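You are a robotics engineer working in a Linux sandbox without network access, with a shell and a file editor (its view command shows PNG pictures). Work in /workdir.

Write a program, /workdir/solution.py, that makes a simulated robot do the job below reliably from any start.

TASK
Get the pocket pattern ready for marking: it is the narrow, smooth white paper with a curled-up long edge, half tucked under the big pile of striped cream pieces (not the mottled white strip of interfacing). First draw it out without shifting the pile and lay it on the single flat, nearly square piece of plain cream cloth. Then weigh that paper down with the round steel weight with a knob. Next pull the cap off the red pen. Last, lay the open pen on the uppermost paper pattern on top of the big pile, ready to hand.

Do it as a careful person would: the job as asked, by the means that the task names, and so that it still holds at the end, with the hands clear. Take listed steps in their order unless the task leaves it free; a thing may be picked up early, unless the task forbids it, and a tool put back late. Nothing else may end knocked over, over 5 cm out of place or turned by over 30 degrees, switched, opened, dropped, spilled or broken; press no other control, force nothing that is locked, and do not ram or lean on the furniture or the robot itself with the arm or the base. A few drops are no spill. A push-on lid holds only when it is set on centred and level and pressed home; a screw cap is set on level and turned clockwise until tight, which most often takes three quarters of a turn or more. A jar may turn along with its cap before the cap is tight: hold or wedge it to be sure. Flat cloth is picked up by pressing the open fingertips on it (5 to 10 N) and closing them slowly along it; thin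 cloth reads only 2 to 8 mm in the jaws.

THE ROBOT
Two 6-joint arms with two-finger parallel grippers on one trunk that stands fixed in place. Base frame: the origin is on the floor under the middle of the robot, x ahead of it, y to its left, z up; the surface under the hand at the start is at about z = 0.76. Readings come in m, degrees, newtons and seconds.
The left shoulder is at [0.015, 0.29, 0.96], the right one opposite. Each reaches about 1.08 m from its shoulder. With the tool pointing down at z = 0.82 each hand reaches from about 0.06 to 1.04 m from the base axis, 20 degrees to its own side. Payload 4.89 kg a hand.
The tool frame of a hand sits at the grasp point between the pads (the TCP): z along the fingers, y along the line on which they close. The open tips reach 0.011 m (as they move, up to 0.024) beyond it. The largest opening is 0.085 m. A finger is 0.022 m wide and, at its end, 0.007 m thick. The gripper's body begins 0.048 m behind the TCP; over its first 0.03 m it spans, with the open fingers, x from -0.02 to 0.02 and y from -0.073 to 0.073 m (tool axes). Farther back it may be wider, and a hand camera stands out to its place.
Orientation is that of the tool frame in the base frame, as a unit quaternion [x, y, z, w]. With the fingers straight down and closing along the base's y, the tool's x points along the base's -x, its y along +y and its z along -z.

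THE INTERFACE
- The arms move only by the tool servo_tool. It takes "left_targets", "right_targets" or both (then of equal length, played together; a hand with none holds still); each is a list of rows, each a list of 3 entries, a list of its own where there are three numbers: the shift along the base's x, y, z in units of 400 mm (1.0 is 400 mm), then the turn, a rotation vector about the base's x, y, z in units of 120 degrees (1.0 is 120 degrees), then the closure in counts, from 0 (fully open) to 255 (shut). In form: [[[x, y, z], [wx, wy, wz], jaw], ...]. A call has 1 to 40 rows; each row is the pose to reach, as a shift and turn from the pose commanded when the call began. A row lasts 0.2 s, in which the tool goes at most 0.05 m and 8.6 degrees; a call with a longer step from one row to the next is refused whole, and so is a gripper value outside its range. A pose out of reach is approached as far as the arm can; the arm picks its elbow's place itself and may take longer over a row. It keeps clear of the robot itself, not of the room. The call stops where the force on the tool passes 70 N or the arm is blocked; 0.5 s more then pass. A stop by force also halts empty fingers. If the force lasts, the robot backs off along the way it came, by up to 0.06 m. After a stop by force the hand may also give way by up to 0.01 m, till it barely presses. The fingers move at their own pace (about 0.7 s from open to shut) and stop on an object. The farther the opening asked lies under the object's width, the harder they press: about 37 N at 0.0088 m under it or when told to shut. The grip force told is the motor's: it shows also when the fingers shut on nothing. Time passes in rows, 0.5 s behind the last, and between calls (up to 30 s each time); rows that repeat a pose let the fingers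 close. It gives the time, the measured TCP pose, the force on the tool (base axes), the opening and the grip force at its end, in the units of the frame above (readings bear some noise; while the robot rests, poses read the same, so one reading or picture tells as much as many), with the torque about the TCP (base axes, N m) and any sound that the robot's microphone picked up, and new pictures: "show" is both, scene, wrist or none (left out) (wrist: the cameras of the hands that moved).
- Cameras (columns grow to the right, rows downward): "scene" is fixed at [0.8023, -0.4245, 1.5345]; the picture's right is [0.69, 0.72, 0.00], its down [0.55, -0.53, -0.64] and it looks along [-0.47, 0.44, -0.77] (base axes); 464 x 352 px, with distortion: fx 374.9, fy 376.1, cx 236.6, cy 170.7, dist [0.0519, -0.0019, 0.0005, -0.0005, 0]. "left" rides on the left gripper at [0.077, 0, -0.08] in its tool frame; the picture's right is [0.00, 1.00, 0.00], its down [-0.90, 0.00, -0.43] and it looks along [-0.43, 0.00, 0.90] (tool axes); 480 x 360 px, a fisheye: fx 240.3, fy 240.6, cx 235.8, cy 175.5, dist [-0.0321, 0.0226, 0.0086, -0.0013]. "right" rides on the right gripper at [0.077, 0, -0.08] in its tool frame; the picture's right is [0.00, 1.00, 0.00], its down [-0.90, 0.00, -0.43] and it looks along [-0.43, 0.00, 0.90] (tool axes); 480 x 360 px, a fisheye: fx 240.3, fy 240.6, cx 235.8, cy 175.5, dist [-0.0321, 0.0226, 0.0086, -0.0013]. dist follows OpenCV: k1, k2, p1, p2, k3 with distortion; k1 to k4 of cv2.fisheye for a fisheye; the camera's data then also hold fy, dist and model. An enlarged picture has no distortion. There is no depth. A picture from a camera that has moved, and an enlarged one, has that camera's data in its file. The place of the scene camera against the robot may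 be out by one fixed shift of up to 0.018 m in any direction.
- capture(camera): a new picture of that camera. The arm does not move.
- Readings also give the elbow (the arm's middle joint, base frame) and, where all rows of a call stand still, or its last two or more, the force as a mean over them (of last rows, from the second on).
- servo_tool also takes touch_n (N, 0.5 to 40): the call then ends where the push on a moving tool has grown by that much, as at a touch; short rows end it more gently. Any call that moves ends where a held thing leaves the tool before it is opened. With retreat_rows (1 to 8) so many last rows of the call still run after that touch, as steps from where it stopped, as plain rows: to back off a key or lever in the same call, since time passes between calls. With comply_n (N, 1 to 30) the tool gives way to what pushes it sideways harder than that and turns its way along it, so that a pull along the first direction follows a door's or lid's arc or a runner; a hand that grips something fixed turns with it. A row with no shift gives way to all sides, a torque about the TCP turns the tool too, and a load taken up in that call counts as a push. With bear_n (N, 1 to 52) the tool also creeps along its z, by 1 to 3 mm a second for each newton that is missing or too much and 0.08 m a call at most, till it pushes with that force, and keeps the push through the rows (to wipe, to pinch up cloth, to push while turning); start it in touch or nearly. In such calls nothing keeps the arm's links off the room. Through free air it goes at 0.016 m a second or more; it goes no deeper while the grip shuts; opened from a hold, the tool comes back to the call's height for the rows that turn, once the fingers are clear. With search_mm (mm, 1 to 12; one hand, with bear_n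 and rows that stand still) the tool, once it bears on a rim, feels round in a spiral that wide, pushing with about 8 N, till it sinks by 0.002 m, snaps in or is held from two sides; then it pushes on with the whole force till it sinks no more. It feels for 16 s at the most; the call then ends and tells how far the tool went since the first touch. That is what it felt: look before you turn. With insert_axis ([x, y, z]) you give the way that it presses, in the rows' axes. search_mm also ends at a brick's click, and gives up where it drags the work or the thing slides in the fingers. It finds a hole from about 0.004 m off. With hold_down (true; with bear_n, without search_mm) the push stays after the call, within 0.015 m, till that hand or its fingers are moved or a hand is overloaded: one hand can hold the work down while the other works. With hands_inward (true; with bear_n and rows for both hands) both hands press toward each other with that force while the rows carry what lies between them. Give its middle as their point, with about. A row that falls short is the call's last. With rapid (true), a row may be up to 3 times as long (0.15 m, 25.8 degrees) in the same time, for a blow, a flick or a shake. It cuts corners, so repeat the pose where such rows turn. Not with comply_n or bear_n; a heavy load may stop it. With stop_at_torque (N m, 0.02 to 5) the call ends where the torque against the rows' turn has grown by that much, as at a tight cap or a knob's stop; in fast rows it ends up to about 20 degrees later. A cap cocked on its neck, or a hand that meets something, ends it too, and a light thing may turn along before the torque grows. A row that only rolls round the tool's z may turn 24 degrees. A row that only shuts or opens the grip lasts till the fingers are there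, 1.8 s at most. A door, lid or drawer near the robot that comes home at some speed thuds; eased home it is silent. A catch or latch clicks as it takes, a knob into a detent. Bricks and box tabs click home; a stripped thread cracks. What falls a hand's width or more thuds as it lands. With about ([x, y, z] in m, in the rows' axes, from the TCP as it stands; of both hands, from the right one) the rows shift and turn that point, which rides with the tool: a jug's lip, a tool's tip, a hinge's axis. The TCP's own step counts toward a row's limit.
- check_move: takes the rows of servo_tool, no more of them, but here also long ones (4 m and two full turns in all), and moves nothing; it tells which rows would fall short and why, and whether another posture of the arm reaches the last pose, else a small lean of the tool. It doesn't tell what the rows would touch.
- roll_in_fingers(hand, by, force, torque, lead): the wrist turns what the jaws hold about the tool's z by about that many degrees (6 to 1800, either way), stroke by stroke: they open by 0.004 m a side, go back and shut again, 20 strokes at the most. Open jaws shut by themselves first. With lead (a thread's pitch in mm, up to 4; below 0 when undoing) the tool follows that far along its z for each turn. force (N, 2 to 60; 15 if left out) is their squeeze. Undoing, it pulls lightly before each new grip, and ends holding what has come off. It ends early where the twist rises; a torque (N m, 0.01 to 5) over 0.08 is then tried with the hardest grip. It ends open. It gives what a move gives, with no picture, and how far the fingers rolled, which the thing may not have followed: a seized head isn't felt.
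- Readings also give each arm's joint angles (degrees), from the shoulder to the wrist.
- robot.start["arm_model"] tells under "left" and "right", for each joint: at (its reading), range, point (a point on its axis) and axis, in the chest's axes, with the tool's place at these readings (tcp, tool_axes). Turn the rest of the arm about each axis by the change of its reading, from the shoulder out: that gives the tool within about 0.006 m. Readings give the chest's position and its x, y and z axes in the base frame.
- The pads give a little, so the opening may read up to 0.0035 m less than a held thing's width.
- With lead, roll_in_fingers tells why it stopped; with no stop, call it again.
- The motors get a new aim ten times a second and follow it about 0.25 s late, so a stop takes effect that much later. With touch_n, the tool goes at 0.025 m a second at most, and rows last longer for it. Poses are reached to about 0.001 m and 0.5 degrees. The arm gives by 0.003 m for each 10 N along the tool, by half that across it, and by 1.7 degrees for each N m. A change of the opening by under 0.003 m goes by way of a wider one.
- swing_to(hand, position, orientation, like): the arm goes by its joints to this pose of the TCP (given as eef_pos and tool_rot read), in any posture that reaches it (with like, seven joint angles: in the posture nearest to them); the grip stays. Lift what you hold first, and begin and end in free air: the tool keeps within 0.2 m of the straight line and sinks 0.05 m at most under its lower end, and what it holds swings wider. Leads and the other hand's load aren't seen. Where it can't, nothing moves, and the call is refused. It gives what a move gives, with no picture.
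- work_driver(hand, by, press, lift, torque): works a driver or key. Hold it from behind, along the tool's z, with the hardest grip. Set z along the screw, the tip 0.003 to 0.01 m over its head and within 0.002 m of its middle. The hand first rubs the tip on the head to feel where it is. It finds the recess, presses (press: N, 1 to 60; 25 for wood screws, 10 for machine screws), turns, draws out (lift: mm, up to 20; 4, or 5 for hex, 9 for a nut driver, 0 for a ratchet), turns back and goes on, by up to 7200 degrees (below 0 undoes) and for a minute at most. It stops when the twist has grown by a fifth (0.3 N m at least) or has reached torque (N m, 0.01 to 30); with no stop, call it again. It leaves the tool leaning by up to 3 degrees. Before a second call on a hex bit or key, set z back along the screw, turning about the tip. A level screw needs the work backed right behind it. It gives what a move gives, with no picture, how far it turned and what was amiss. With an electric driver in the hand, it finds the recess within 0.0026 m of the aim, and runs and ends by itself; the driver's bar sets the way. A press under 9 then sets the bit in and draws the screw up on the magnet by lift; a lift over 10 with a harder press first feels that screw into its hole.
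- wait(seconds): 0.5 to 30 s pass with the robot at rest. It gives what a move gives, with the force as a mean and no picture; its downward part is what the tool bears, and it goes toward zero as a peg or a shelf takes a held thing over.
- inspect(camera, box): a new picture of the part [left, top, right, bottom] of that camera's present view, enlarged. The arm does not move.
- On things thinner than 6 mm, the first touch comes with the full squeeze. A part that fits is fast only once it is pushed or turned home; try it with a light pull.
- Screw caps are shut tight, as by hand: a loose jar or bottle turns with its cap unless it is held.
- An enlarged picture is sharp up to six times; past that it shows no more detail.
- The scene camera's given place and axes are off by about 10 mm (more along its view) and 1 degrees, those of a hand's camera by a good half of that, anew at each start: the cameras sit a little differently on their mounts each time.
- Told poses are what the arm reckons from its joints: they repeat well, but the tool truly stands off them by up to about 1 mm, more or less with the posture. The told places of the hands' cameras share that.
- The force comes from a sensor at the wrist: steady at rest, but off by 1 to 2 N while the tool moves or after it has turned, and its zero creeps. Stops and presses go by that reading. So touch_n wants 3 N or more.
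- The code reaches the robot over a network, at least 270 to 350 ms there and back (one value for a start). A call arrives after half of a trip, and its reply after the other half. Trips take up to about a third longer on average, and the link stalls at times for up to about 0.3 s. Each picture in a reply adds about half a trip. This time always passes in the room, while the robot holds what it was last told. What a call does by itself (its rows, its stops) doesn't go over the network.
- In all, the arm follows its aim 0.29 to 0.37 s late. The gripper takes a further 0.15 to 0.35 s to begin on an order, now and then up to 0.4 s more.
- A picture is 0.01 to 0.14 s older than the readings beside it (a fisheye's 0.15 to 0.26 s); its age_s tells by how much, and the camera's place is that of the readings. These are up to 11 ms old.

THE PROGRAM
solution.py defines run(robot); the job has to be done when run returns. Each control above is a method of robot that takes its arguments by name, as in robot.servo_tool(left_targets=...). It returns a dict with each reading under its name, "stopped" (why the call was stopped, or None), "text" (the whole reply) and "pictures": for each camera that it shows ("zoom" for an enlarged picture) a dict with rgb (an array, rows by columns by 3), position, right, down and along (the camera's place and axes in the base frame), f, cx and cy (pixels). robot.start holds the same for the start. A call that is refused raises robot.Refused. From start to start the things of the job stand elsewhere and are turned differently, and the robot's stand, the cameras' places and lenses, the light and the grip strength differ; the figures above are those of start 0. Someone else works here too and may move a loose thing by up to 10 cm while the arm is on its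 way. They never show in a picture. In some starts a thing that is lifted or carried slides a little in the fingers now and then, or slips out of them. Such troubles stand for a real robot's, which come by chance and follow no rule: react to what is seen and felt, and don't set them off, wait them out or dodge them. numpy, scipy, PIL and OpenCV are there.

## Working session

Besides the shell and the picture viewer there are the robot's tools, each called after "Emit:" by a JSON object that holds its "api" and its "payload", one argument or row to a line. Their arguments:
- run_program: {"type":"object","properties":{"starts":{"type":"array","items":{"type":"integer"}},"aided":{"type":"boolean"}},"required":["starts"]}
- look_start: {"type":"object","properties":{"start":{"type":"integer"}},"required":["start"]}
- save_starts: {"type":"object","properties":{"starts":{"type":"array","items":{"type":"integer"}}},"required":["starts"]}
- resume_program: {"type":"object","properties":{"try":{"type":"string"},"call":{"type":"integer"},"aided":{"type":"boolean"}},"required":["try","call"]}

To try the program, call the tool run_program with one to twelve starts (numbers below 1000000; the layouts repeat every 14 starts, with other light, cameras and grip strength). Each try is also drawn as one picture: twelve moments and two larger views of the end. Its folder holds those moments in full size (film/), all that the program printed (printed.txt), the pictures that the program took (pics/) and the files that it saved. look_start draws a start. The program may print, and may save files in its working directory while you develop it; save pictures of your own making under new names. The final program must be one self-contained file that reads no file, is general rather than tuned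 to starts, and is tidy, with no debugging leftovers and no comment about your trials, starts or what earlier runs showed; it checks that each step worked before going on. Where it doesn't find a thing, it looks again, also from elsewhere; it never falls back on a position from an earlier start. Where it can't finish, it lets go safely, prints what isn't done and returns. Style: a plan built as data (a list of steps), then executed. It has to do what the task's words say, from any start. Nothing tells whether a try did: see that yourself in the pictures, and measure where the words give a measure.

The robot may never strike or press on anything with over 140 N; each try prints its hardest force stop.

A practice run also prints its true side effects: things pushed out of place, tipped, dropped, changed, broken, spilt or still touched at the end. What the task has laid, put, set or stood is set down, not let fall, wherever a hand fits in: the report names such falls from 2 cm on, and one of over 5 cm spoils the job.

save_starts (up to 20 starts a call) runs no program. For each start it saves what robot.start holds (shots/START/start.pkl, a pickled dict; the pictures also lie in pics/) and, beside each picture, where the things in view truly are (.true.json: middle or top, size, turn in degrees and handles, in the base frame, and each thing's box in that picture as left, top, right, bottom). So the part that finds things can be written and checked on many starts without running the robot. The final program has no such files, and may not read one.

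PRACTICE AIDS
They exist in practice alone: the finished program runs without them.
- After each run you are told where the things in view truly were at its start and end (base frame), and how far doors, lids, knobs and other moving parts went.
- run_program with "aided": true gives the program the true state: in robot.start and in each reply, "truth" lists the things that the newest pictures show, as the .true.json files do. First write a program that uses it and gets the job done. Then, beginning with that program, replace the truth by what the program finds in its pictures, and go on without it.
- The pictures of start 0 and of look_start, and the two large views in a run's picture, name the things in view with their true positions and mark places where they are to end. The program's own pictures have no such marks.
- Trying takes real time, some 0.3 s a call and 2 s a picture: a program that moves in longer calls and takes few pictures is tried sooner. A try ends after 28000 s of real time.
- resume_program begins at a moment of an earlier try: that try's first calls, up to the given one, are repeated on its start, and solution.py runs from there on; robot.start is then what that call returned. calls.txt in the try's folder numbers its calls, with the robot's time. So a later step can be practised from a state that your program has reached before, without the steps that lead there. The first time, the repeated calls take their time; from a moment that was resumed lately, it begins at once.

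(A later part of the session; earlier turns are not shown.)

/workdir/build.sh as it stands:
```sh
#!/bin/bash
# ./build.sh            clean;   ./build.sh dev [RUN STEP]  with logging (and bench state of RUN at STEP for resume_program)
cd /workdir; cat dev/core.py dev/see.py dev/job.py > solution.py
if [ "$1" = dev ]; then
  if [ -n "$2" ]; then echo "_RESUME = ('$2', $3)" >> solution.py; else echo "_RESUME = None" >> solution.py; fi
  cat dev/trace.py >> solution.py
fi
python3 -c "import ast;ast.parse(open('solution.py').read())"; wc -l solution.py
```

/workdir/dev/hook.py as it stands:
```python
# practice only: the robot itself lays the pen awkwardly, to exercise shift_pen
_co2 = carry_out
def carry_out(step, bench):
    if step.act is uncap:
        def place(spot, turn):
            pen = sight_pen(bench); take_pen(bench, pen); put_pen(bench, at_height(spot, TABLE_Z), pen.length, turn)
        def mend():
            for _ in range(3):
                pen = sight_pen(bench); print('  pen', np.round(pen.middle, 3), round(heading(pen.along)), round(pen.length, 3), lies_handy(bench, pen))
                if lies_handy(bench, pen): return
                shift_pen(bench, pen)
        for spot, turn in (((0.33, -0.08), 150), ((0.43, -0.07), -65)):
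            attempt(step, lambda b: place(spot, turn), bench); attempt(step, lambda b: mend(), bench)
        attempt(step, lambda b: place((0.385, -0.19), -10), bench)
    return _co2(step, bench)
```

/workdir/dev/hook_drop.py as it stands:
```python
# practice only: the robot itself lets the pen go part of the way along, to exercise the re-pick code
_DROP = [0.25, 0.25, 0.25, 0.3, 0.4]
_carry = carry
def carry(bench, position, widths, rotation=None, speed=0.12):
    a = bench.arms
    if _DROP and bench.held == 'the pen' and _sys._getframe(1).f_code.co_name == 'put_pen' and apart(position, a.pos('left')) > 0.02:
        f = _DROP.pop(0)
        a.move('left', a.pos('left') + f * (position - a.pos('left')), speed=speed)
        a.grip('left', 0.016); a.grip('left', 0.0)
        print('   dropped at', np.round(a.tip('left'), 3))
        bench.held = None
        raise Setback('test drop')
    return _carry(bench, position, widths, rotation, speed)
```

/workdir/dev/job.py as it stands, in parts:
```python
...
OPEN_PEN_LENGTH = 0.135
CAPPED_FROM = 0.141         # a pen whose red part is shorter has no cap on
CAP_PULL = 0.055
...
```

View /workdir/runs/018_start217/film.png

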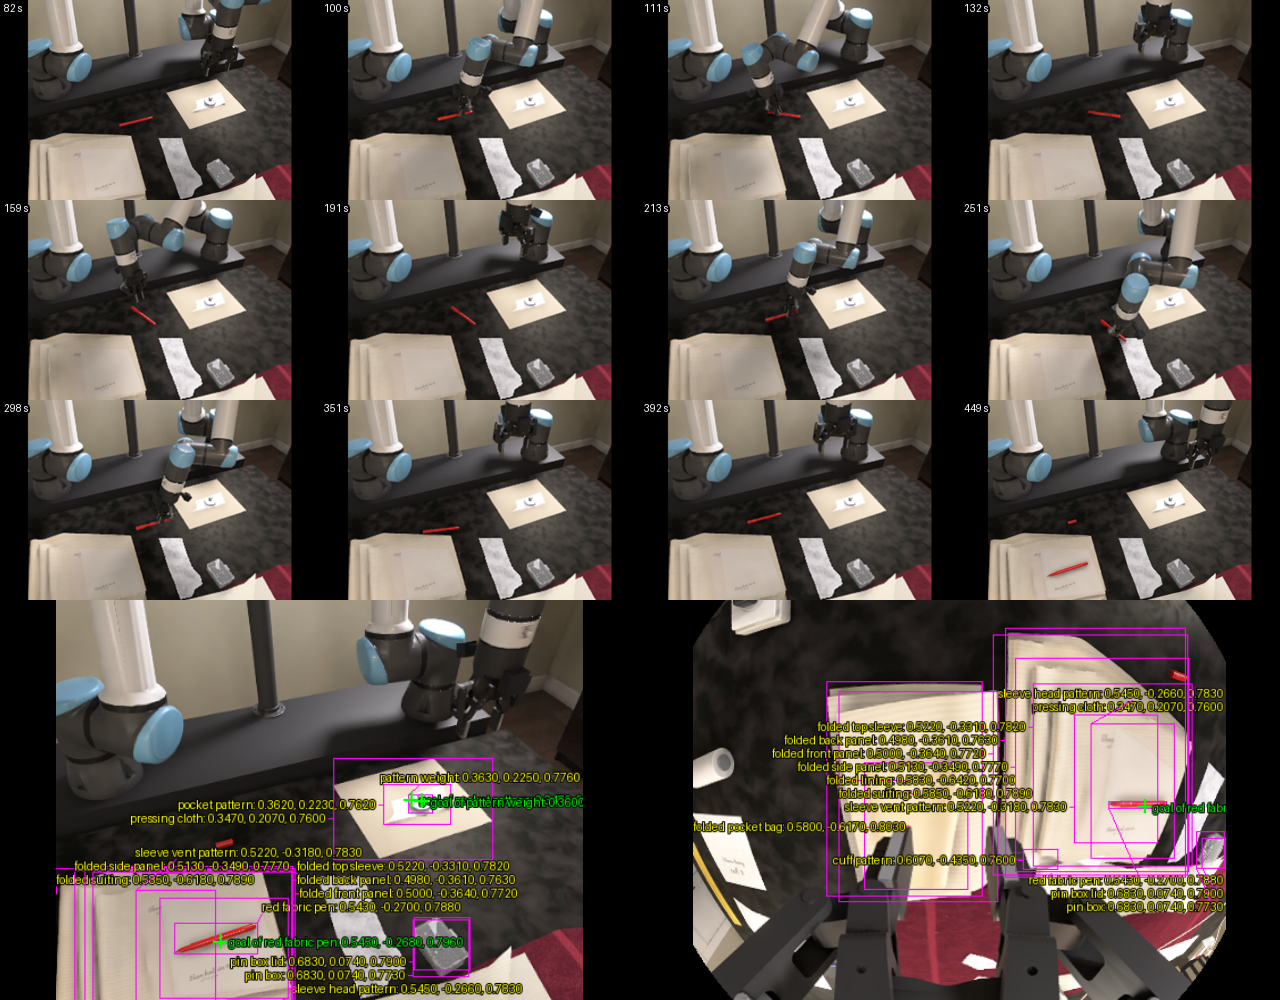

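```bash
cd /workdir && mv dev/hook.py dev/hook_shift.py && sed -i 's/^CAPPED_FROM = 0.141 /CAPPED_FROM = 0.14  /' dev/job.py && ./build.sh dev && grep -n "CAPPED_FROM =" solution.py
```

```text
1338 solution.py
1054:CAPPED_FROM = 0.14          # a pen whose red part is shorter has no cap on
```

Emit:
{"api": "run_program", "payload": {
  "starts": [220,221,222,223,224,225,226,227]
}}

```text
start 220: the program ran to its end; ended at 183 s after 99 calls; force stops 0; side effects: none; picture: runs/019_start220/film.png
truly, at the start (base frame, m): pocket pattern middle [0.649, -0.153, 0.761], its own corners [[0.703, -0.183, 0.76], [0.756, -0.124, 0.762], [0.586, -0.121, 0.768], [0.563, -0.194, 0.76]], 100% lying open; pressing cloth middle [0.447, 0.208, 0.76], its own corners [[0.57, 0.07, 0.76], [0.564, 0.349, 0.76], [0.325, 0.345, 0.761], [0.33, 0.065, 0.761]], 100% lying open; pattern weight middle [0.326, -0.085, 0.775], turned -32.0 degrees; red fabric pen middle [0.457, -0.117, 0.766], turned -180.0 degrees; sleeve head pattern middle [0.645, -0.266, 0.783], its own corners [[0.714, -0.345, 0.783], [0.751, -0.181, 0.783], [0.588, -0.189, 0.783], [0.524, -0.347, 0.783]], 100% lying open; sleeve vent pattern middle [0.622, -0.318, 0.783], its own corners [[0.714, -0.376, 0.783], [0.723, -0.253, 0.783], [0.539, -0.258, 0.783], [0.515, -0.386, 0.783]], 100% lying open; folded top sleeve middle [0.622, -0.331, 0.782], its own corners [[0.751, -0.173, 0.777], [0.762, -0.178, 0.78], [0.535, -0.163, 0.781], [0.529, -0.162, 0.778]], 54% lying open; folded side panel middle [0.613, -0.348, 0.777], its own corners [[0.761, -0.179, 0.772], [0.772, -0.184, 0.775], [0.527, -0.169, 0.775], [0.521, -0.169, 0.773]], 54% lying open; folded front panel middle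 [0.6, -0.364, 0.772], its own corners [[0.774, -0.178, 0.767], [0.784, -0.183, 0.769], [0.522, -0.169, 0.77], [0.516, -0.168, 0.767]], 53% lying open; folded back panel middle [0.598, -0.361, 0.763], its own corners [[0.786, -0.181, 0.761], [0.796, -0.185, 0.764], [0.516, -0.171, 0.764], [0.51, -0.171, 0.761]], 55% lying open; collar pattern middle [0.716, -0.323, 0.777], its own corners [[0.763, -0.355, 0.777], [0.785, -0.308, 0.777], [0.665, -0.275, 0.777], [0.652, -0.352, 0.777]], 100% lying open; pin box lid middle [0.783, 0.074, 0.79], turned to -0.0 degrees (shut 0.0, open 175.0); cuff pattern middle [0.707, -0.434, 0.76], its own corners [[0.789, -0.483, 0.76], [0.77, -0.388, 0.76], [0.632, -0.389, 0.76], [0.638, -0.478, 0.76]], 100% lying open; interfacing strip middle [0.693, -0.03, 0.761], its own corners [[0.809, -0.08, 0.764], [0.79, 0.008, 0.76], [0.598, 0.022, 0.762], [0.566, -0.063, 0.761]], 100% lying open; pin box middle [0.783, 0.074, 0.773], turned -173.0 degrees; pen cap middle [0.455, -0.175, 0.766], turned 180.0 degrees
truly, at the end (base frame, m): pocket pattern middle [0.449, 0.222, 0.762], its own corners [[0.423, 0.165, 0.763], [0.486, 0.118, 0.766], [0.476, 0.287, 0.767], [0.401, 0.304, 0.763]], 100% lying open; pressing cloth middle [0.447, 0.208, 0.76], its own corners [[0.57, 0.07, 0.76], [0.564, 0.349, 0.76], [0.325, 0.345, 0.761], [0.33, 0.065, 0.761]], 100% lying open; pattern weight middle [0.447, 0.223, 0.776], turned -36.0 degrees; red fabric pen middle [0.654, -0.269, 0.788], turned 178.0 degrees; sleeve head pattern middle [0.645, -0.266, 0.783], its own corners [[0.714, -0.345, 0.783], [0.751, -0.181, 0.783], [0.588, -0.189, 0.783], [0.524, -0.348, 0.783]], 100% lying open; folded suiting middle [0.685, -0.617, 0.789], its own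 corners [[0.497, -0.524, 0.776], [0.493, -0.526, 0.786], [0.516, -0.72, 0.791], [0.525, -0.72, 0.783]], 52% lying open; folded pocket bag middle [0.68, -0.617, 0.803], its own corners [[0.581, -0.689, 0.798], [0.583, -0.678, 0.8], [0.784, -0.676, 0.81], [0.783, -0.687, 0.808]], 54% lying open; folded lining middle [0.684, -0.642, 0.77], its own corners [[0.487, -0.541, 0.765], [0.497, -0.543, 0.773], [0.494, -0.741, 0.774], [0.484, -0.741, 0.765]], 54% lying open; lamp plug middle [0.328, -0.85, 0.801], turned 90.0 degrees; folded front panel middle [0.6, -0.364, 0.772], its own corners [[0.774, -0.179, 0.767], [0.784, -0.183, 0.769], [0.522, -0.169, 0.77], [0.516, -0.168, 0.767]], 53% lying open; folded back panel middle [0.598, -0.361, 0.763], its own corners [[0.786, -0.181, 0.761], [0.796, -0.185, 0.764], [0.516, -0.171, 0.764], [0.51, -0.171, 0.761]], 55% lying open; folded side panel middle [0.613, -0.349, 0.777], its own corners [[0.761, -0.179, 0.772], [0.772, -0.184, 0.775], [0.527, -0.169, 0.775], [0.521, -0.169, 0.773]], 54% lying open; sleeve vent pattern middle [0.622, -0.318, 0.783], its own corners [[0.715, -0.376, 0.783], [0.723, -0.253, 0.783], [0.539, -0.258, 0.783], [0.515, -0.386, 0.783]], 100% lying open; folded top sleeve middle [0.622, -0.331, 0.782], its own corners [[0.751, -0.173, 0.777], [0.762, -0.178, 0.78], [0.535, -0.163, 0.781], [0.529, -0.162, 0.778]], 54% lying open; pin box lid middle [0.783, 0.074, 0.79], turned to -0.0 degrees (shut 0.0, open 175.0); collar pattern middle [0.716, -0.323, 0.777], its own corners [[0.763, -0.356, 0.777], [0.785, -0.308, 0.777], [0.665, -0.275, 0.777], [0.653, -0.352, 0.777]], 100% lying open
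truly, parts that move: pin box lid turns from 0 (shut) to 175 (open) degrees: -0 at the start, -0 to -0 on the way, -0 at the end
weigh the paper down: the weight slipped out of the fingers
All steps are done.

start 221: the program ran to its end; ended at 139 s after 76 calls; force stops 0; side effects: none; picture: runs/019_start221/film.png
truly, at the start (base frame, m): pocket pattern middle [0.599, -0.103, 0.761], its own corners [[0.653, -0.134, 0.76], [0.706, -0.075, 0.762], [0.536, -0.071, 0.768], [0.513, -0.144, 0.76]], 100% lying open; pressing cloth middle [0.397, 0.257, 0.76], its own corners [[0.52, 0.12, 0.76], [0.514, 0.399, 0.76], [0.275, 0.395, 0.761], [0.28, 0.115, 0.761]], 100% lying open; pattern weight middle [0.461, 0.076, 0.775], turned -60.0 degrees; red fabric pen middle [0.407, -0.067, 0.766], turned -180.0 degrees; sleeve head pattern middle [0.595, -0.216, 0.783], its own corners [[0.664, -0.295, 0.783], [0.701, -0.132, 0.783], [0.538, -0.139, 0.783], [0.474, -0.298, 0.783]], 100% lying open; sleeve vent pattern middle [0.571, -0.268, 0.783], its own corners [[0.664, -0.326, 0.783], [0.673, -0.204, 0.783], [0.489, -0.208, 0.783], [0.464, -0.336, 0.783]], 100% lying open; folded top sleeve middle [0.572, -0.281, 0.782], its own corners [[0.701, -0.123, 0.777], [0.712, -0.128, 0.78], [0.485, -0.113, 0.781], [0.479, -0.113, 0.778]], 54% lying open; folded side panel middle [0.563, -0.299, 0.777], its own corners [[0.711, -0.129, 0.772], [0.721, -0.134, 0.775], [0.477, -0.119, 0.775], [0.471, -0.119, 0.773]], 54% lying open; folded front panel middle [0.55, -0.314, 0.772], its own corners [[0.724, -0.129, 0.767], [0.734, -0.134, 0.769], [0.472, -0.119, 0.77], [0.466, -0.118, 0.767]], 53% lying open; folded back panel middle [0.548, -0.311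, 0.763], its own corners [[0.736, -0.132, 0.761], [0.746, -0.136, 0.764], [0.466, -0.122, 0.764], [0.46, -0.121, 0.761]], 55% lying open; collar pattern middle [0.666, -0.273, 0.777], its own corners [[0.712, -0.306, 0.777], [0.735, -0.258, 0.777], [0.615, -0.225, 0.777], [0.602, -0.302, 0.777]], 100% lying open; pen cap middle [0.405, -0.125, 0.766], turned 180.0 degrees; cuff pattern middle [0.657, -0.385, 0.76], its own corners [[0.739, -0.433, 0.76], [0.72, -0.338, 0.76], [0.582, -0.339, 0.76], [0.588, -0.428, 0.76]], 100% lying open; pin box lid middle [0.733, 0.124, 0.79], turned to -0.0 degrees (shut 0.0, open 175.0); pin box middle [0.733, 0.124, 0.773], turned -173.0 degrees; interfacing strip middle [0.643, 0.02, 0.761], its own corners [[0.759, -0.031, 0.764], [0.74, 0.058, 0.76], [0.548, 0.072, 0.762], [0.516, -0.013, 0.761]], 100% lying open
truly, at the end (base frame, m): pocket pattern middle [0.405, 0.271, 0.762], its own corners [[0.377, 0.215, 0.763], [0.439, 0.166, 0.765], [0.434, 0.336, 0.767], [0.359, 0.355, 0.763]], 100% lying open; pressing cloth middle [0.397, 0.257, 0.76], its own corners [[0.52, 0.12, 0.76], [0.514, 0.399, 0.76], [0.275, 0.395, 0.761], [0.28, 0.115, 0.761]], 100% lying open; pattern weight middle [0.404, 0.275, 0.776], turned -62.0 degrees; red fabric pen middle [0.595, -0.221, 0.788], turned 178.0 degrees; sleeve head pattern middle [0.595, -0.216, 0.783], its own corners [[0.663, -0.295, 0.783], [0.702, -0.132, 0.783], [0.538, -0.139, 0.783], [0.473, -0.297, 0.783]], 100% lying open; folded pocket bag middle [0.63, -0.567, 0.803], its own corners [[0.53, -0.639, 0.798], [0.532, -0.628, 0.8], [0.734, -0.626, 0.81], [0.733, -0.637, 0.808]], 54% lying open; folded suiting middle [0.635, -0.568, 0.789], its own corners [[0.446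, -0.474, 0.776], [0.442, -0.477, 0.786], [0.465, -0.671, 0.791], [0.475, -0.67, 0.783]], 52% lying open; folded lining middle [0.633, -0.592, 0.77], its own corners [[0.437, -0.491, 0.765], [0.447, -0.494, 0.773], [0.443, -0.691, 0.774], [0.433, -0.691, 0.765]], 54% lying open; lamp plug middle [0.278, -0.8, 0.801], turned 90.0 degrees; pin box lid middle [0.733, 0.124, 0.79], turned to -0.0 degrees (shut 0.0, open 175.0); cuff pattern middle [0.657, -0.385, 0.76], its own corners [[0.739, -0.433, 0.76], [0.72, -0.338, 0.76], [0.582, -0.339, 0.76], [0.588, -0.428, 0.76]], 100% lying open; folded front panel middle [0.55, -0.314, 0.772], its own corners [[0.724, -0.129, 0.767], [0.734, -0.134, 0.769], [0.472, -0.119, 0.77], [0.466, -0.118, 0.767]], 53% lying open; folded back panel middle [0.548, -0.311, 0.763], its own corners [[0.736, -0.132, 0.761], [0.746, -0.136, 0.764], [0.466, -0.122, 0.764], [0.46, -0.121, 0.761]], 55% lying open; interfacing strip middle [0.643, 0.02, 0.761], its own corners [[0.759, -0.031, 0.764], [0.74, 0.058, 0.76], [0.548, 0.072, 0.762], [0.516, -0.013, 0.761]], 100% lying open; pin box middle [0.733, 0.124, 0.773], turned -173.0 degrees; folded side panel middle [0.563, -0.299, 0.777], its own corners [[0.711, -0.129, 0.772], [0.721, -0.134, 0.775], [0.477, -0.119, 0.775], [0.471, -0.119, 0.773]], 54% lying open
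truly, parts that move: pin box lid turns from 0 (shut) to 175 (open) degrees: -0 at the start, -0 to -0 on the way, -0 at the end
All steps are done.

start 222: the program ran to its end; ended at 147 s after 76 calls; force stops 0; side effects: none; picture: runs/019_start222/film.png
truly, at the start (base frame, m): pocket pattern middle [0.549, -0.103, 0.761], its own corners [[0.603, -0.134, 0.76], [0.656, -0.075, 0.762], [0.486, -0.071, 0.768], [0.463, -0.144, 0.76]], 100% lying open; pressing cloth middle [0.347, 0.257, 0.76], its own corners [[0.47, 0.12, 0.76], [0.464, 0.399, 0.76], [0.225, 0.395, 0.761], [0.23, 0.115, 0.761]], 100% lying open; pattern weight middle [0.428, 0.037, 0.775], turned -126.0 degrees; red fabric pen middle [0.357, -0.067, 0.766], turned -180.0 degrees; sleeve head pattern middle [0.545, -0.216, 0.783], its own corners [[0.614, -0.295, 0.783], [0.651, -0.132, 0.783], [0.488, -0.139, 0.783], [0.424, -0.298, 0.783]], 100% lying open; pin box lid middle [0.683, 0.124, 0.79], turned to -0.0 degrees (shut 0.0, open 175.0); sleeve vent pattern middle [0.521, -0.268, 0.783], its own corners [[0.614, -0.326, 0.783], [0.623, -0.204, 0.783], [0.439, -0.208, 0.783], [0.414, -0.336, 0.783]], 100% lying open; folded top sleeve middle [0.522, -0.281, 0.782], its own corners [[0.651, -0.123, 0.777], [0.662, -0.128, 0.78], [0.435, -0.113, 0.781], [0.429, -0.113, 0.778]], 54% lying open; pin box middle [0.683, 0.124, 0.773], turned -173.0 degrees; folded side panel middle [0.513, -0.299, 0.777], its own corners [[0.661, -0.129, 0.772], [0.671, -0.134, 0.775], [0.427, -0.119, 0.775], [0.421, -0.119, 0.773]], 54% lying open; collar pattern middle [0.616, -0.273, 0.777], its own corners [[0.662, -0.306, 0.777], [0.685, -0.258, 0.777], [0.565, -0.225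, 0.777], [0.552, -0.302, 0.777]], 100% lying open; interfacing strip middle [0.593, 0.02, 0.761], its own corners [[0.709, -0.031, 0.764], [0.69, 0.058, 0.76], [0.498, 0.072, 0.762], [0.466, -0.013, 0.761]], 100% lying open; folded front panel middle [0.5, -0.314, 0.772], its own corners [[0.674, -0.129, 0.767], [0.684, -0.134, 0.769], [0.422, -0.119, 0.77], [0.416, -0.118, 0.767]], 53% lying open; folded back panel middle [0.498, -0.311, 0.763], its own corners [[0.686, -0.132, 0.761], [0.696, -0.136, 0.764], [0.416, -0.122, 0.764], [0.41, -0.121, 0.761]], 55% lying open; pen cap middle [0.355, -0.125, 0.766], turned 180.0 degrees; cuff pattern middle [0.607, -0.385, 0.76], its own corners [[0.689, -0.433, 0.76], [0.67, -0.338, 0.76], [0.532, -0.339, 0.76], [0.538, -0.428, 0.76]], 100% lying open
truly, at the end (base frame, m): pocket pattern middle [0.353, 0.267, 0.762], its own corners [[0.325, 0.212, 0.763], [0.386, 0.162, 0.766], [0.383, 0.331, 0.768], [0.309, 0.351, 0.764]], 100% lying open; pressing cloth middle [0.347, 0.257, 0.76], its own corners [[0.47, 0.12, 0.76], [0.464, 0.399, 0.76], [0.225, 0.395, 0.761], [0.23, 0.115, 0.761]], 100% lying open; pattern weight middle [0.354, 0.269, 0.776], turned -127.0 degrees; red fabric pen middle [0.543, -0.221, 0.788], turned 179.0 degrees; sleeve head pattern middle [0.543, -0.215, 0.783], its own corners [[0.613, -0.293, 0.783], [0.649, -0.13, 0.783], [0.485, -0.139, 0.783], [0.423, -0.298, 0.783]], 100% lying open; folded pocket bag middle [0.58, -0.567, 0.803], its own corners [[0.48, -0.639, 0.798], [0.482, -0.628, 0.8], [0.684, -0.626, 0.81], [0.683, -0.637, 0.808]], 54% lying open; folded suiting middle [0.585, -0.568, 0.789], its own corners [[0.396, -0.474, 0.776], [0.392, -0.477, 0.786], [0.415, -0.671,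 0.791], [0.425, -0.67, 0.783]], 52% lying open; folded lining middle [0.583, -0.592, 0.77], its own corners [[0.387, -0.491, 0.765], [0.397, -0.494, 0.773], [0.393, -0.691, 0.774], [0.383, -0.691, 0.765]], 54% lying open; pin box lid middle [0.683, 0.124, 0.79], turned to -0.0 degrees (shut 0.0, open 175.0); cuff pattern middle [0.607, -0.385, 0.76], its own corners [[0.689, -0.433, 0.76], [0.67, -0.338, 0.76], [0.532, -0.339, 0.76], [0.538, -0.428, 0.76]], 100% lying open; pin box middle [0.683, 0.124, 0.773], turned -173.0 degrees; lamp plug middle [0.228, -0.8, 0.801], turned 90.0 degrees; interfacing strip middle [0.593, 0.02, 0.761], its own corners [[0.709, -0.031, 0.764], [0.69, 0.058, 0.76], [0.498, 0.072, 0.762], [0.466, -0.013, 0.761]], 100% lying open; folded front panel middle [0.5, -0.314, 0.772], its own corners [[0.674, -0.129, 0.767], [0.684, -0.134, 0.769], [0.422, -0.119, 0.77], [0.416, -0.118, 0.767]], 53% lying open; folded back panel middle [0.498, -0.311, 0.763], its own corners [[0.686, -0.132, 0.761], [0.696, -0.136, 0.764], [0.416, -0.122, 0.764], [0.41, -0.121, 0.761]], 55% lying open; folded side panel middle [0.513, -0.299, 0.777], its own corners [[0.661, -0.129, 0.772], [0.671, -0.134, 0.775], [0.427, -0.12, 0.775], [0.421, -0.119, 0.773]], 54% lying open
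truly, parts that move: pin box lid turns from 0 (shut) to 175 (open) degrees: -0 at the start, -0 to -0 on the way, -0 at the end
All steps are done.

start 223: the program ran to its end; ended at 147 s after 81 calls; force stops 0; side effects: none; picture: runs/019_start223/film.png
truly, at the start (base frame, m): pocket pattern middle [0.649, -0.053, 0.761], its own corners [[0.703, -0.084, 0.76], [0.756, -0.025, 0.762], [0.586, -0.021, 0.768], [0.563, -0.094, 0.76]], 100% lying open; pressing cloth middle [0.447, 0.307, 0.76], its own corners [[0.57, 0.17, 0.76], [0.564, 0.449, 0.76], [0.325, 0.445, 0.761], [0.33, 0.165, 0.761]], 100% lying open; pattern weight middle [0.368, -0.024, 0.775], turned 172.0 degrees; red fabric pen middle [0.457, -0.017, 0.766], turned -180.0 degrees; sleeve head pattern middle [0.645, -0.166, 0.783], its own corners [[0.714, -0.245, 0.783], [0.751, -0.082, 0.783], [0.588, -0.089, 0.783], [0.524, -0.248, 0.783]], 100% lying open; collar pattern middle [0.716, -0.223, 0.777], its own corners [[0.762, -0.256, 0.777], [0.785, -0.208, 0.777], [0.665, -0.175, 0.777], [0.652, -0.252, 0.777]], 100% lying open; sleeve vent pattern middle [0.621, -0.218, 0.783], its own corners [[0.714, -0.276, 0.783], [0.723, -0.154, 0.783], [0.539, -0.158, 0.783], [0.514, -0.286, 0.783]], 100% lying open; folded top sleeve middle [0.622, -0.231, 0.782], its own corners [[0.751, -0.073, 0.777], [0.762, -0.078, 0.78], [0.535, -0.063, 0.781], [0.529, -0.063, 0.778]], 54% lying open; folded side panel middle [0.613, -0.249, 0.777], its own corners [[0.761, -0.079, 0.772], [0.771, -0.084, 0.775], [0.527, -0.069, 0.775], [0.521, -0.069, 0.773]], 54% lying open; folded front panel middle [0.6, -0.264, 0.772], its own corners [[0.774, -0.079, 0.767], [0.784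, -0.084, 0.769], [0.522, -0.069, 0.77], [0.516, -0.068, 0.767]], 53% lying open; cuff pattern middle [0.707, -0.335, 0.76], its own corners [[0.789, -0.383, 0.76], [0.77, -0.288, 0.76], [0.632, -0.289, 0.76], [0.638, -0.378, 0.76]], 100% lying open; folded back panel middle [0.598, -0.261, 0.763], its own corners [[0.786, -0.082, 0.761], [0.796, -0.086, 0.764], [0.516, -0.072, 0.764], [0.51, -0.071, 0.761]], 55% lying open; folded pocket bag middle [0.68, -0.517, 0.803], its own corners [[0.58, -0.589, 0.798], [0.582, -0.578, 0.8], [0.784, -0.576, 0.81], [0.783, -0.587, 0.808]], 54% lying open; folded suiting middle [0.685, -0.518, 0.789], its own corners [[0.496, -0.424, 0.776], [0.492, -0.427, 0.786], [0.515, -0.621, 0.791], [0.525, -0.62, 0.783]], 52% lying open; pin box lid middle [0.783, 0.174, 0.79], turned to -0.0 degrees (shut 0.0, open 175.0); interfacing strip middle [0.693, 0.07, 0.761], its own corners [[0.809, 0.019, 0.764], [0.79, 0.108, 0.76], [0.598, 0.122, 0.762], [0.566, 0.037, 0.761]], 100% lying open
truly, at the end (base frame, m): pocket pattern middle [0.457, 0.32, 0.762], its own corners [[0.428, 0.264, 0.763], [0.489, 0.214, 0.766], [0.487, 0.384, 0.767], [0.413, 0.404, 0.763]], 100% lying open; pressing cloth middle [0.447, 0.307, 0.76], its own corners [[0.57, 0.17, 0.76], [0.564, 0.449, 0.76], [0.325, 0.445, 0.761], [0.33, 0.165, 0.761]], 100% lying open; pattern weight middle [0.456, 0.321, 0.776], turned 175.0 degrees; red fabric pen middle [0.645, -0.156, 0.788], turned 179.0 degrees; sleeve head pattern middle [0.645, -0.166, 0.783], its own corners [[0.711, -0.247, 0.783], [0.754, -0.085, 0.783], [0.59, -0.087, 0.783], [0.521, -0.244, 0.783]], 100% lying open; lamp plug middle [0.328, -0.75, 0.801], turned 90.0 degrees; folded pocket bag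 middle [0.68, -0.517, 0.803], its own corners [[0.58, -0.589, 0.798], [0.582, -0.578, 0.8], [0.784, -0.576, 0.81], [0.783, -0.587, 0.808]], 54% lying open; folded suiting middle [0.685, -0.518, 0.789], its own corners [[0.496, -0.424, 0.776], [0.492, -0.427, 0.786], [0.515, -0.621, 0.791], [0.525, -0.62, 0.783]], 52% lying open; folded lining middle [0.683, -0.542, 0.77], its own corners [[0.487, -0.441, 0.765], [0.497, -0.444, 0.773], [0.493, -0.641, 0.774], [0.483, -0.641, 0.765]], 54% lying open; interfacing strip middle [0.693, 0.07, 0.761], its own corners [[0.809, 0.019, 0.764], [0.79, 0.108, 0.76], [0.598, 0.122, 0.762], [0.566, 0.037, 0.761]], 100% lying open; pin box lid middle [0.783, 0.174, 0.79], turned to -0.0 degrees (shut 0.0, open 175.0); pen cap middle [0.458, -0.075, 0.766], turned 178.0 degrees; pin box middle [0.783, 0.174, 0.773], turned -173.0 degrees; lamp cord middle [0.318, -0.905, 0.775]; cuff pattern middle [0.707, -0.335, 0.76], its own corners [[0.789, -0.383, 0.76], [0.77, -0.288, 0.76], [0.632, -0.289, 0.76], [0.638, -0.378, 0.76]], 100% lying open; folded front panel middle [0.6, -0.264, 0.772], its own corners [[0.774, -0.079, 0.767], [0.784, -0.084, 0.769], [0.522, -0.069, 0.77], [0.516, -0.068, 0.767]], 53% lying open
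truly, parts that move: pin box lid turns from 0 (shut) to 175 (open) degrees: -0 at the start, -0 to -0 on the way, -0 at the end
find the pile and its uppermost pattern: the pile's top is not clear
All steps are done.

start 224: the program ran to its end; ended at 412 s after 274 calls; force stops 0; side effects: none; picture: runs/019_start224/film.png
truly, at the start (base frame, m): pocket pattern middle [0.599, -0.153, 0.761], its own corners [[0.653, -0.183, 0.76], [0.706, -0.124, 0.762], [0.536, -0.121, 0.768], [0.513, -0.194, 0.76]], 100% lying open; pressing cloth middle [0.397, 0.208, 0.76], its own corners [[0.52, 0.07, 0.76], [0.514, 0.349, 0.76], [0.275, 0.345, 0.761], [0.28, 0.065, 0.761]], 100% lying open; pattern weight middle [0.289, -0.095, 0.775], turned -175.0 degrees; red fabric pen middle [0.407, -0.117, 0.766], turned -180.0 degrees; sleeve head pattern middle [0.595, -0.266, 0.783], its own corners [[0.664, -0.345, 0.783], [0.701, -0.181, 0.783], [0.538, -0.189, 0.783], [0.474, -0.347, 0.783]], 100% lying open; pin box lid middle [0.733, 0.074, 0.79], turned to -0.0 degrees (shut 0.0, open 175.0); pin box middle [0.733, 0.074, 0.773], turned -173.0 degrees; interfacing strip middle [0.643, -0.03, 0.761], its own corners [[0.759, -0.08, 0.764], [0.74, 0.008, 0.76], [0.548, 0.022, 0.762], [0.516, -0.063, 0.761]], 100% lying open; folded pocket bag middle [0.63, -0.617, 0.803], its own corners [[0.531, -0.689, 0.798], [0.533, -0.678, 0.8], [0.734, -0.676, 0.81], [0.733, -0.687, 0.808]], 54% lying open; folded suiting middle [0.635, -0.617, 0.789], its own corners [[0.447, -0.524, 0.776], [0.443, -0.526, 0.786], [0.466, -0.72, 0.791], [0.475, -0.72, 0.783]], 52% lying open; cuff pattern middle [0.657, -0.434, 0.76], its own corners [[0.739,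 -0.483, 0.76], [0.72, -0.388, 0.76], [0.582, -0.389, 0.76], [0.588, -0.478, 0.76]], 100% lying open; folded lining middle [0.634, -0.642, 0.77], its own corners [[0.437, -0.541, 0.765], [0.447, -0.543, 0.773], [0.444, -0.741, 0.774], [0.434, -0.741, 0.765]], 54% lying open; folded front panel middle [0.55, -0.364, 0.772], its own corners [[0.724, -0.178, 0.767], [0.734, -0.183, 0.769], [0.472, -0.169, 0.77], [0.466, -0.168, 0.767]], 53% lying open; sleeve vent pattern middle [0.572, -0.318, 0.783], its own corners [[0.664, -0.376, 0.783], [0.673, -0.253, 0.783], [0.489, -0.258, 0.783], [0.465, -0.386, 0.783]], 100% lying open; folded side panel middle [0.563, -0.349, 0.777], its own corners [[0.711, -0.179, 0.772], [0.722, -0.184, 0.775], [0.477, -0.169, 0.775], [0.471, -0.169, 0.773]], 54% lying open; collar pattern middle [0.666, -0.323, 0.777], its own corners [[0.713, -0.355, 0.777], [0.735, -0.308, 0.777], [0.615, -0.275, 0.777], [0.602, -0.352, 0.777]], 100% lying open
truly, at the end (base frame, m): pocket pattern middle [0.399, 0.218, 0.762], its own corners [[0.371, 0.162, 0.763], [0.434, 0.114, 0.765], [0.427, 0.283, 0.767], [0.352, 0.301, 0.763]], 100% lying open; pressing cloth middle [0.397, 0.208, 0.76], its own corners [[0.52, 0.07, 0.76], [0.514, 0.349, 0.76], [0.275, 0.345, 0.761], [0.28, 0.065, 0.761]], 100% lying open; pattern weight middle [0.398, 0.224, 0.776], turned -179.0 degrees; red fabric pen middle [0.609, -0.238, 0.789], turned -7.0 degrees; sleeve head pattern middle [0.588, -0.277, 0.786], its own corners [[0.665, -0.348, 0.792], [0.684, -0.182, 0.783], [0.524, -0.207, 0.783], [0.478, -0.371, 0.783]], 100% lying open; folded top sleeve middle [0.572, -0.331, 0.782], its own corners [[0.701, -0.173, 0.777], [0.713, -0.179, 0.78], [0.489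, -0.161, 0.781], [0.479, -0.162, 0.778]], 54% lying open; sleeve vent pattern middle [0.572, -0.332, 0.786], its own corners [[0.669, -0.381, 0.79], [0.666, -0.258, 0.783], [0.484, -0.28, 0.784], [0.472, -0.409, 0.785]], 100% lying open; folded side panel middle [0.563, -0.348, 0.777], its own corners [[0.711, -0.179, 0.772], [0.722, -0.184, 0.775], [0.477, -0.169, 0.775], [0.471, -0.169, 0.773]], 54% lying open; collar pattern middle [0.666, -0.323, 0.777], its own corners [[0.713, -0.356, 0.777], [0.736, -0.308, 0.777], [0.615, -0.275, 0.777], [0.603, -0.352, 0.777]], 100% lying open; folded front panel middle [0.55, -0.364, 0.772], its own corners [[0.724, -0.178, 0.767], [0.734, -0.183, 0.769], [0.472, -0.169, 0.77], [0.466, -0.168, 0.767]], 53% lying open; folded back panel middle [0.548, -0.361, 0.763], its own corners [[0.736, -0.181, 0.761], [0.746, -0.185, 0.764], [0.466, -0.171, 0.764], [0.46, -0.171, 0.761]], 55% lying open; pen cap middle [0.4, -0.175, 0.766], turned 177.0 degrees; interfacing strip middle [0.643, -0.03, 0.761], its own corners [[0.759, -0.08, 0.764], [0.74, 0.008, 0.76], [0.548, 0.022, 0.762], [0.516, -0.063, 0.761]], 100% lying open; folded pocket bag middle [0.63, -0.617, 0.803], its own corners [[0.531, -0.689, 0.798], [0.533, -0.678, 0.8], [0.734, -0.676, 0.81], [0.733, -0.687, 0.808]], 54% lying open; folded front facing middle [0.84, -0.135, 0.767], its own corners [[0.918, 0.182, 0.766], [1.003, 0.168, 0.766], [0.771, 0.193, 0.766], [0.788, 0.205, 0.766]], 62% lying open; folded suiting middle [0.635, -0.617, 0.789], its own corners [[0.447, -0.524, 0.776], [0.443, -0.526, 0.786], [0.466, -0.72, 0.791], [0.475, -0.72, 0.783]], 52% lying open
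truly, parts that move: pin box lid turns from 0 (shut) to 175 (open) degrees: -0 at the start, -0 to -0 on the way, -0 at the end
Not done: lay the open pen on the uppermost pattern; take the hands clear

start 225: the program ran to its end; ended at 142 s after 76 calls; force stops 0; side effects: none; picture: runs/019_start225/film.png
truly, at the start (base frame, m): pocket pattern middle [0.599, -0.103, 0.761], its own corners [[0.653, -0.133, 0.76], [0.706, -0.074, 0.762], [0.536, -0.071, 0.768], [0.513, -0.144, 0.76]], 100% lying open; pressing cloth middle [0.397, 0.258, 0.76], its own corners [[0.52, 0.12, 0.76], [0.514, 0.399, 0.76], [0.275, 0.395, 0.761], [0.28, 0.115, 0.761]], 100% lying open; pattern weight middle [0.346, 0.019, 0.775], turned 111.0 degrees; red fabric pen middle [0.407, -0.067, 0.766], turned -180.0 degrees; sleeve head pattern middle [0.595, -0.216, 0.783], its own corners [[0.664, -0.295, 0.783], [0.701, -0.131, 0.783], [0.538, -0.139, 0.783], [0.474, -0.297, 0.783]], 100% lying open; collar pattern middle [0.666, -0.273, 0.777], its own corners [[0.713, -0.305, 0.777], [0.735, -0.258, 0.777], [0.615, -0.225, 0.777], [0.602, -0.302, 0.777]], 100% lying open; cuff pattern middle [0.657, -0.384, 0.76], its own corners [[0.739, -0.433, 0.76], [0.72, -0.338, 0.76], [0.582, -0.339, 0.76], [0.588, -0.428, 0.76]], 100% lying open; sleeve vent pattern middle [0.572, -0.268, 0.783], its own corners [[0.664, -0.326, 0.783], [0.673, -0.203, 0.783], [0.489, -0.208, 0.783], [0.465, -0.336, 0.783]], 100% lying open; folded top sleeve middle [0.572, -0.281, 0.782], its own corners [[0.701, -0.123, 0.777], [0.712, -0.128, 0.78], [0.485, -0.113, 0.781], [0.479, -0.112, 0.778]], 54% lying open; pin box lid middle [0.733, 0.124, 0.79], turned to -0.0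 degrees (shut 0.0, open 175.0); folded side panel middle [0.563, -0.299, 0.777], its own corners [[0.711, -0.129, 0.772], [0.722, -0.134, 0.775], [0.477, -0.119, 0.775], [0.471, -0.119, 0.773]], 54% lying open; folded front panel middle [0.55, -0.314, 0.772], its own corners [[0.724, -0.128, 0.767], [0.734, -0.133, 0.769], [0.472, -0.119, 0.77], [0.466, -0.118, 0.767]], 53% lying open; folded back panel middle [0.548, -0.311, 0.763], its own corners [[0.736, -0.131, 0.761], [0.746, -0.135, 0.764], [0.466, -0.121, 0.764], [0.46, -0.121, 0.761]], 55% lying open; pin box middle [0.733, 0.124, 0.773], turned -173.0 degrees; folded pocket bag middle [0.63, -0.567, 0.803], its own corners [[0.531, -0.639, 0.798], [0.532, -0.628, 0.8], [0.734, -0.626, 0.81], [0.733, -0.637, 0.808]], 54% lying open; folded suiting middle [0.635, -0.567, 0.789], its own corners [[0.447, -0.474, 0.776], [0.443, -0.476, 0.786], [0.465, -0.67, 0.791], [0.475, -0.67, 0.783]], 52% lying open
truly, at the end (base frame, m): pocket pattern middle [0.402, 0.273, 0.762], its own corners [[0.374, 0.218, 0.763], [0.436, 0.169, 0.765], [0.431, 0.338, 0.767], [0.356, 0.357, 0.762]], 100% lying open; pressing cloth middle [0.397, 0.258, 0.76], its own corners [[0.52, 0.12, 0.76], [0.514, 0.399, 0.76], [0.275, 0.395, 0.761], [0.28, 0.115, 0.761]], 100% lying open; pattern weight middle [0.398, 0.279, 0.776], turned 109.0 degrees; red fabric pen middle [0.601, -0.213, 0.788], turned 177.0 degrees; sleeve head pattern middle [0.594, -0.217, 0.783], its own corners [[0.664, -0.295, 0.784], [0.698, -0.13, 0.783], [0.535, -0.141, 0.783], [0.474, -0.302, 0.783]], 100% lying open; folded pocket bag middle [0.63, -0.567, 0.803], its own corners [[0.531, -0.639, 0.798], [0.532, -0.628, 0.8], [0.734, -0.626, 0.81], [0.733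, -0.637, 0.808]], 54% lying open; folded suiting middle [0.635, -0.567, 0.789], its own corners [[0.447, -0.474, 0.776], [0.443, -0.476, 0.786], [0.465, -0.67, 0.791], [0.475, -0.67, 0.783]], 52% lying open; folded lining middle [0.634, -0.592, 0.77], its own corners [[0.437, -0.491, 0.765], [0.447, -0.493, 0.773], [0.444, -0.691, 0.774], [0.434, -0.691, 0.765]], 54% lying open; lamp plug middle [0.278, -0.8, 0.801], turned 90.0 degrees; pin box lid middle [0.733, 0.124, 0.79], turned to -0.0 degrees (shut 0.0, open 175.0); cuff pattern middle [0.657, -0.384, 0.76], its own corners [[0.739, -0.433, 0.76], [0.72, -0.338, 0.76], [0.582, -0.339, 0.76], [0.588, -0.428, 0.76]], 100% lying open; folded front panel middle [0.55, -0.314, 0.772], its own corners [[0.724, -0.128, 0.767], [0.734, -0.133, 0.769], [0.472, -0.119, 0.77], [0.466, -0.118, 0.767]], 53% lying open; folded back panel middle [0.548, -0.311, 0.763], its own corners [[0.736, -0.131, 0.761], [0.746, -0.135, 0.764], [0.466, -0.121, 0.764], [0.46, -0.121, 0.761]], 55% lying open; interfacing strip middle [0.643, 0.02, 0.761], its own corners [[0.759, -0.03, 0.764], [0.74, 0.058, 0.76], [0.548, 0.072, 0.762], [0.516, -0.013, 0.761]], 100% lying open; pin box middle [0.733, 0.124, 0.773], turned -173.0 degrees; folded side panel middle [0.563, -0.299, 0.777], its own corners [[0.711, -0.129, 0.772], [0.721, -0.134, 0.775], [0.477, -0.119, 0.775], [0.471, -0.119, 0.773]], 54% lying open
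truly, parts that move: pin box lid turns from 0 (shut) to 175 (open) degrees: -0 at the start, -0 to -0 on the way, -0 at the end
All steps are done.

start 226: the program ran to its end; ended at 195 s after 105 calls; force stops 0; side effects: none; picture: runs/019_start226/film.png
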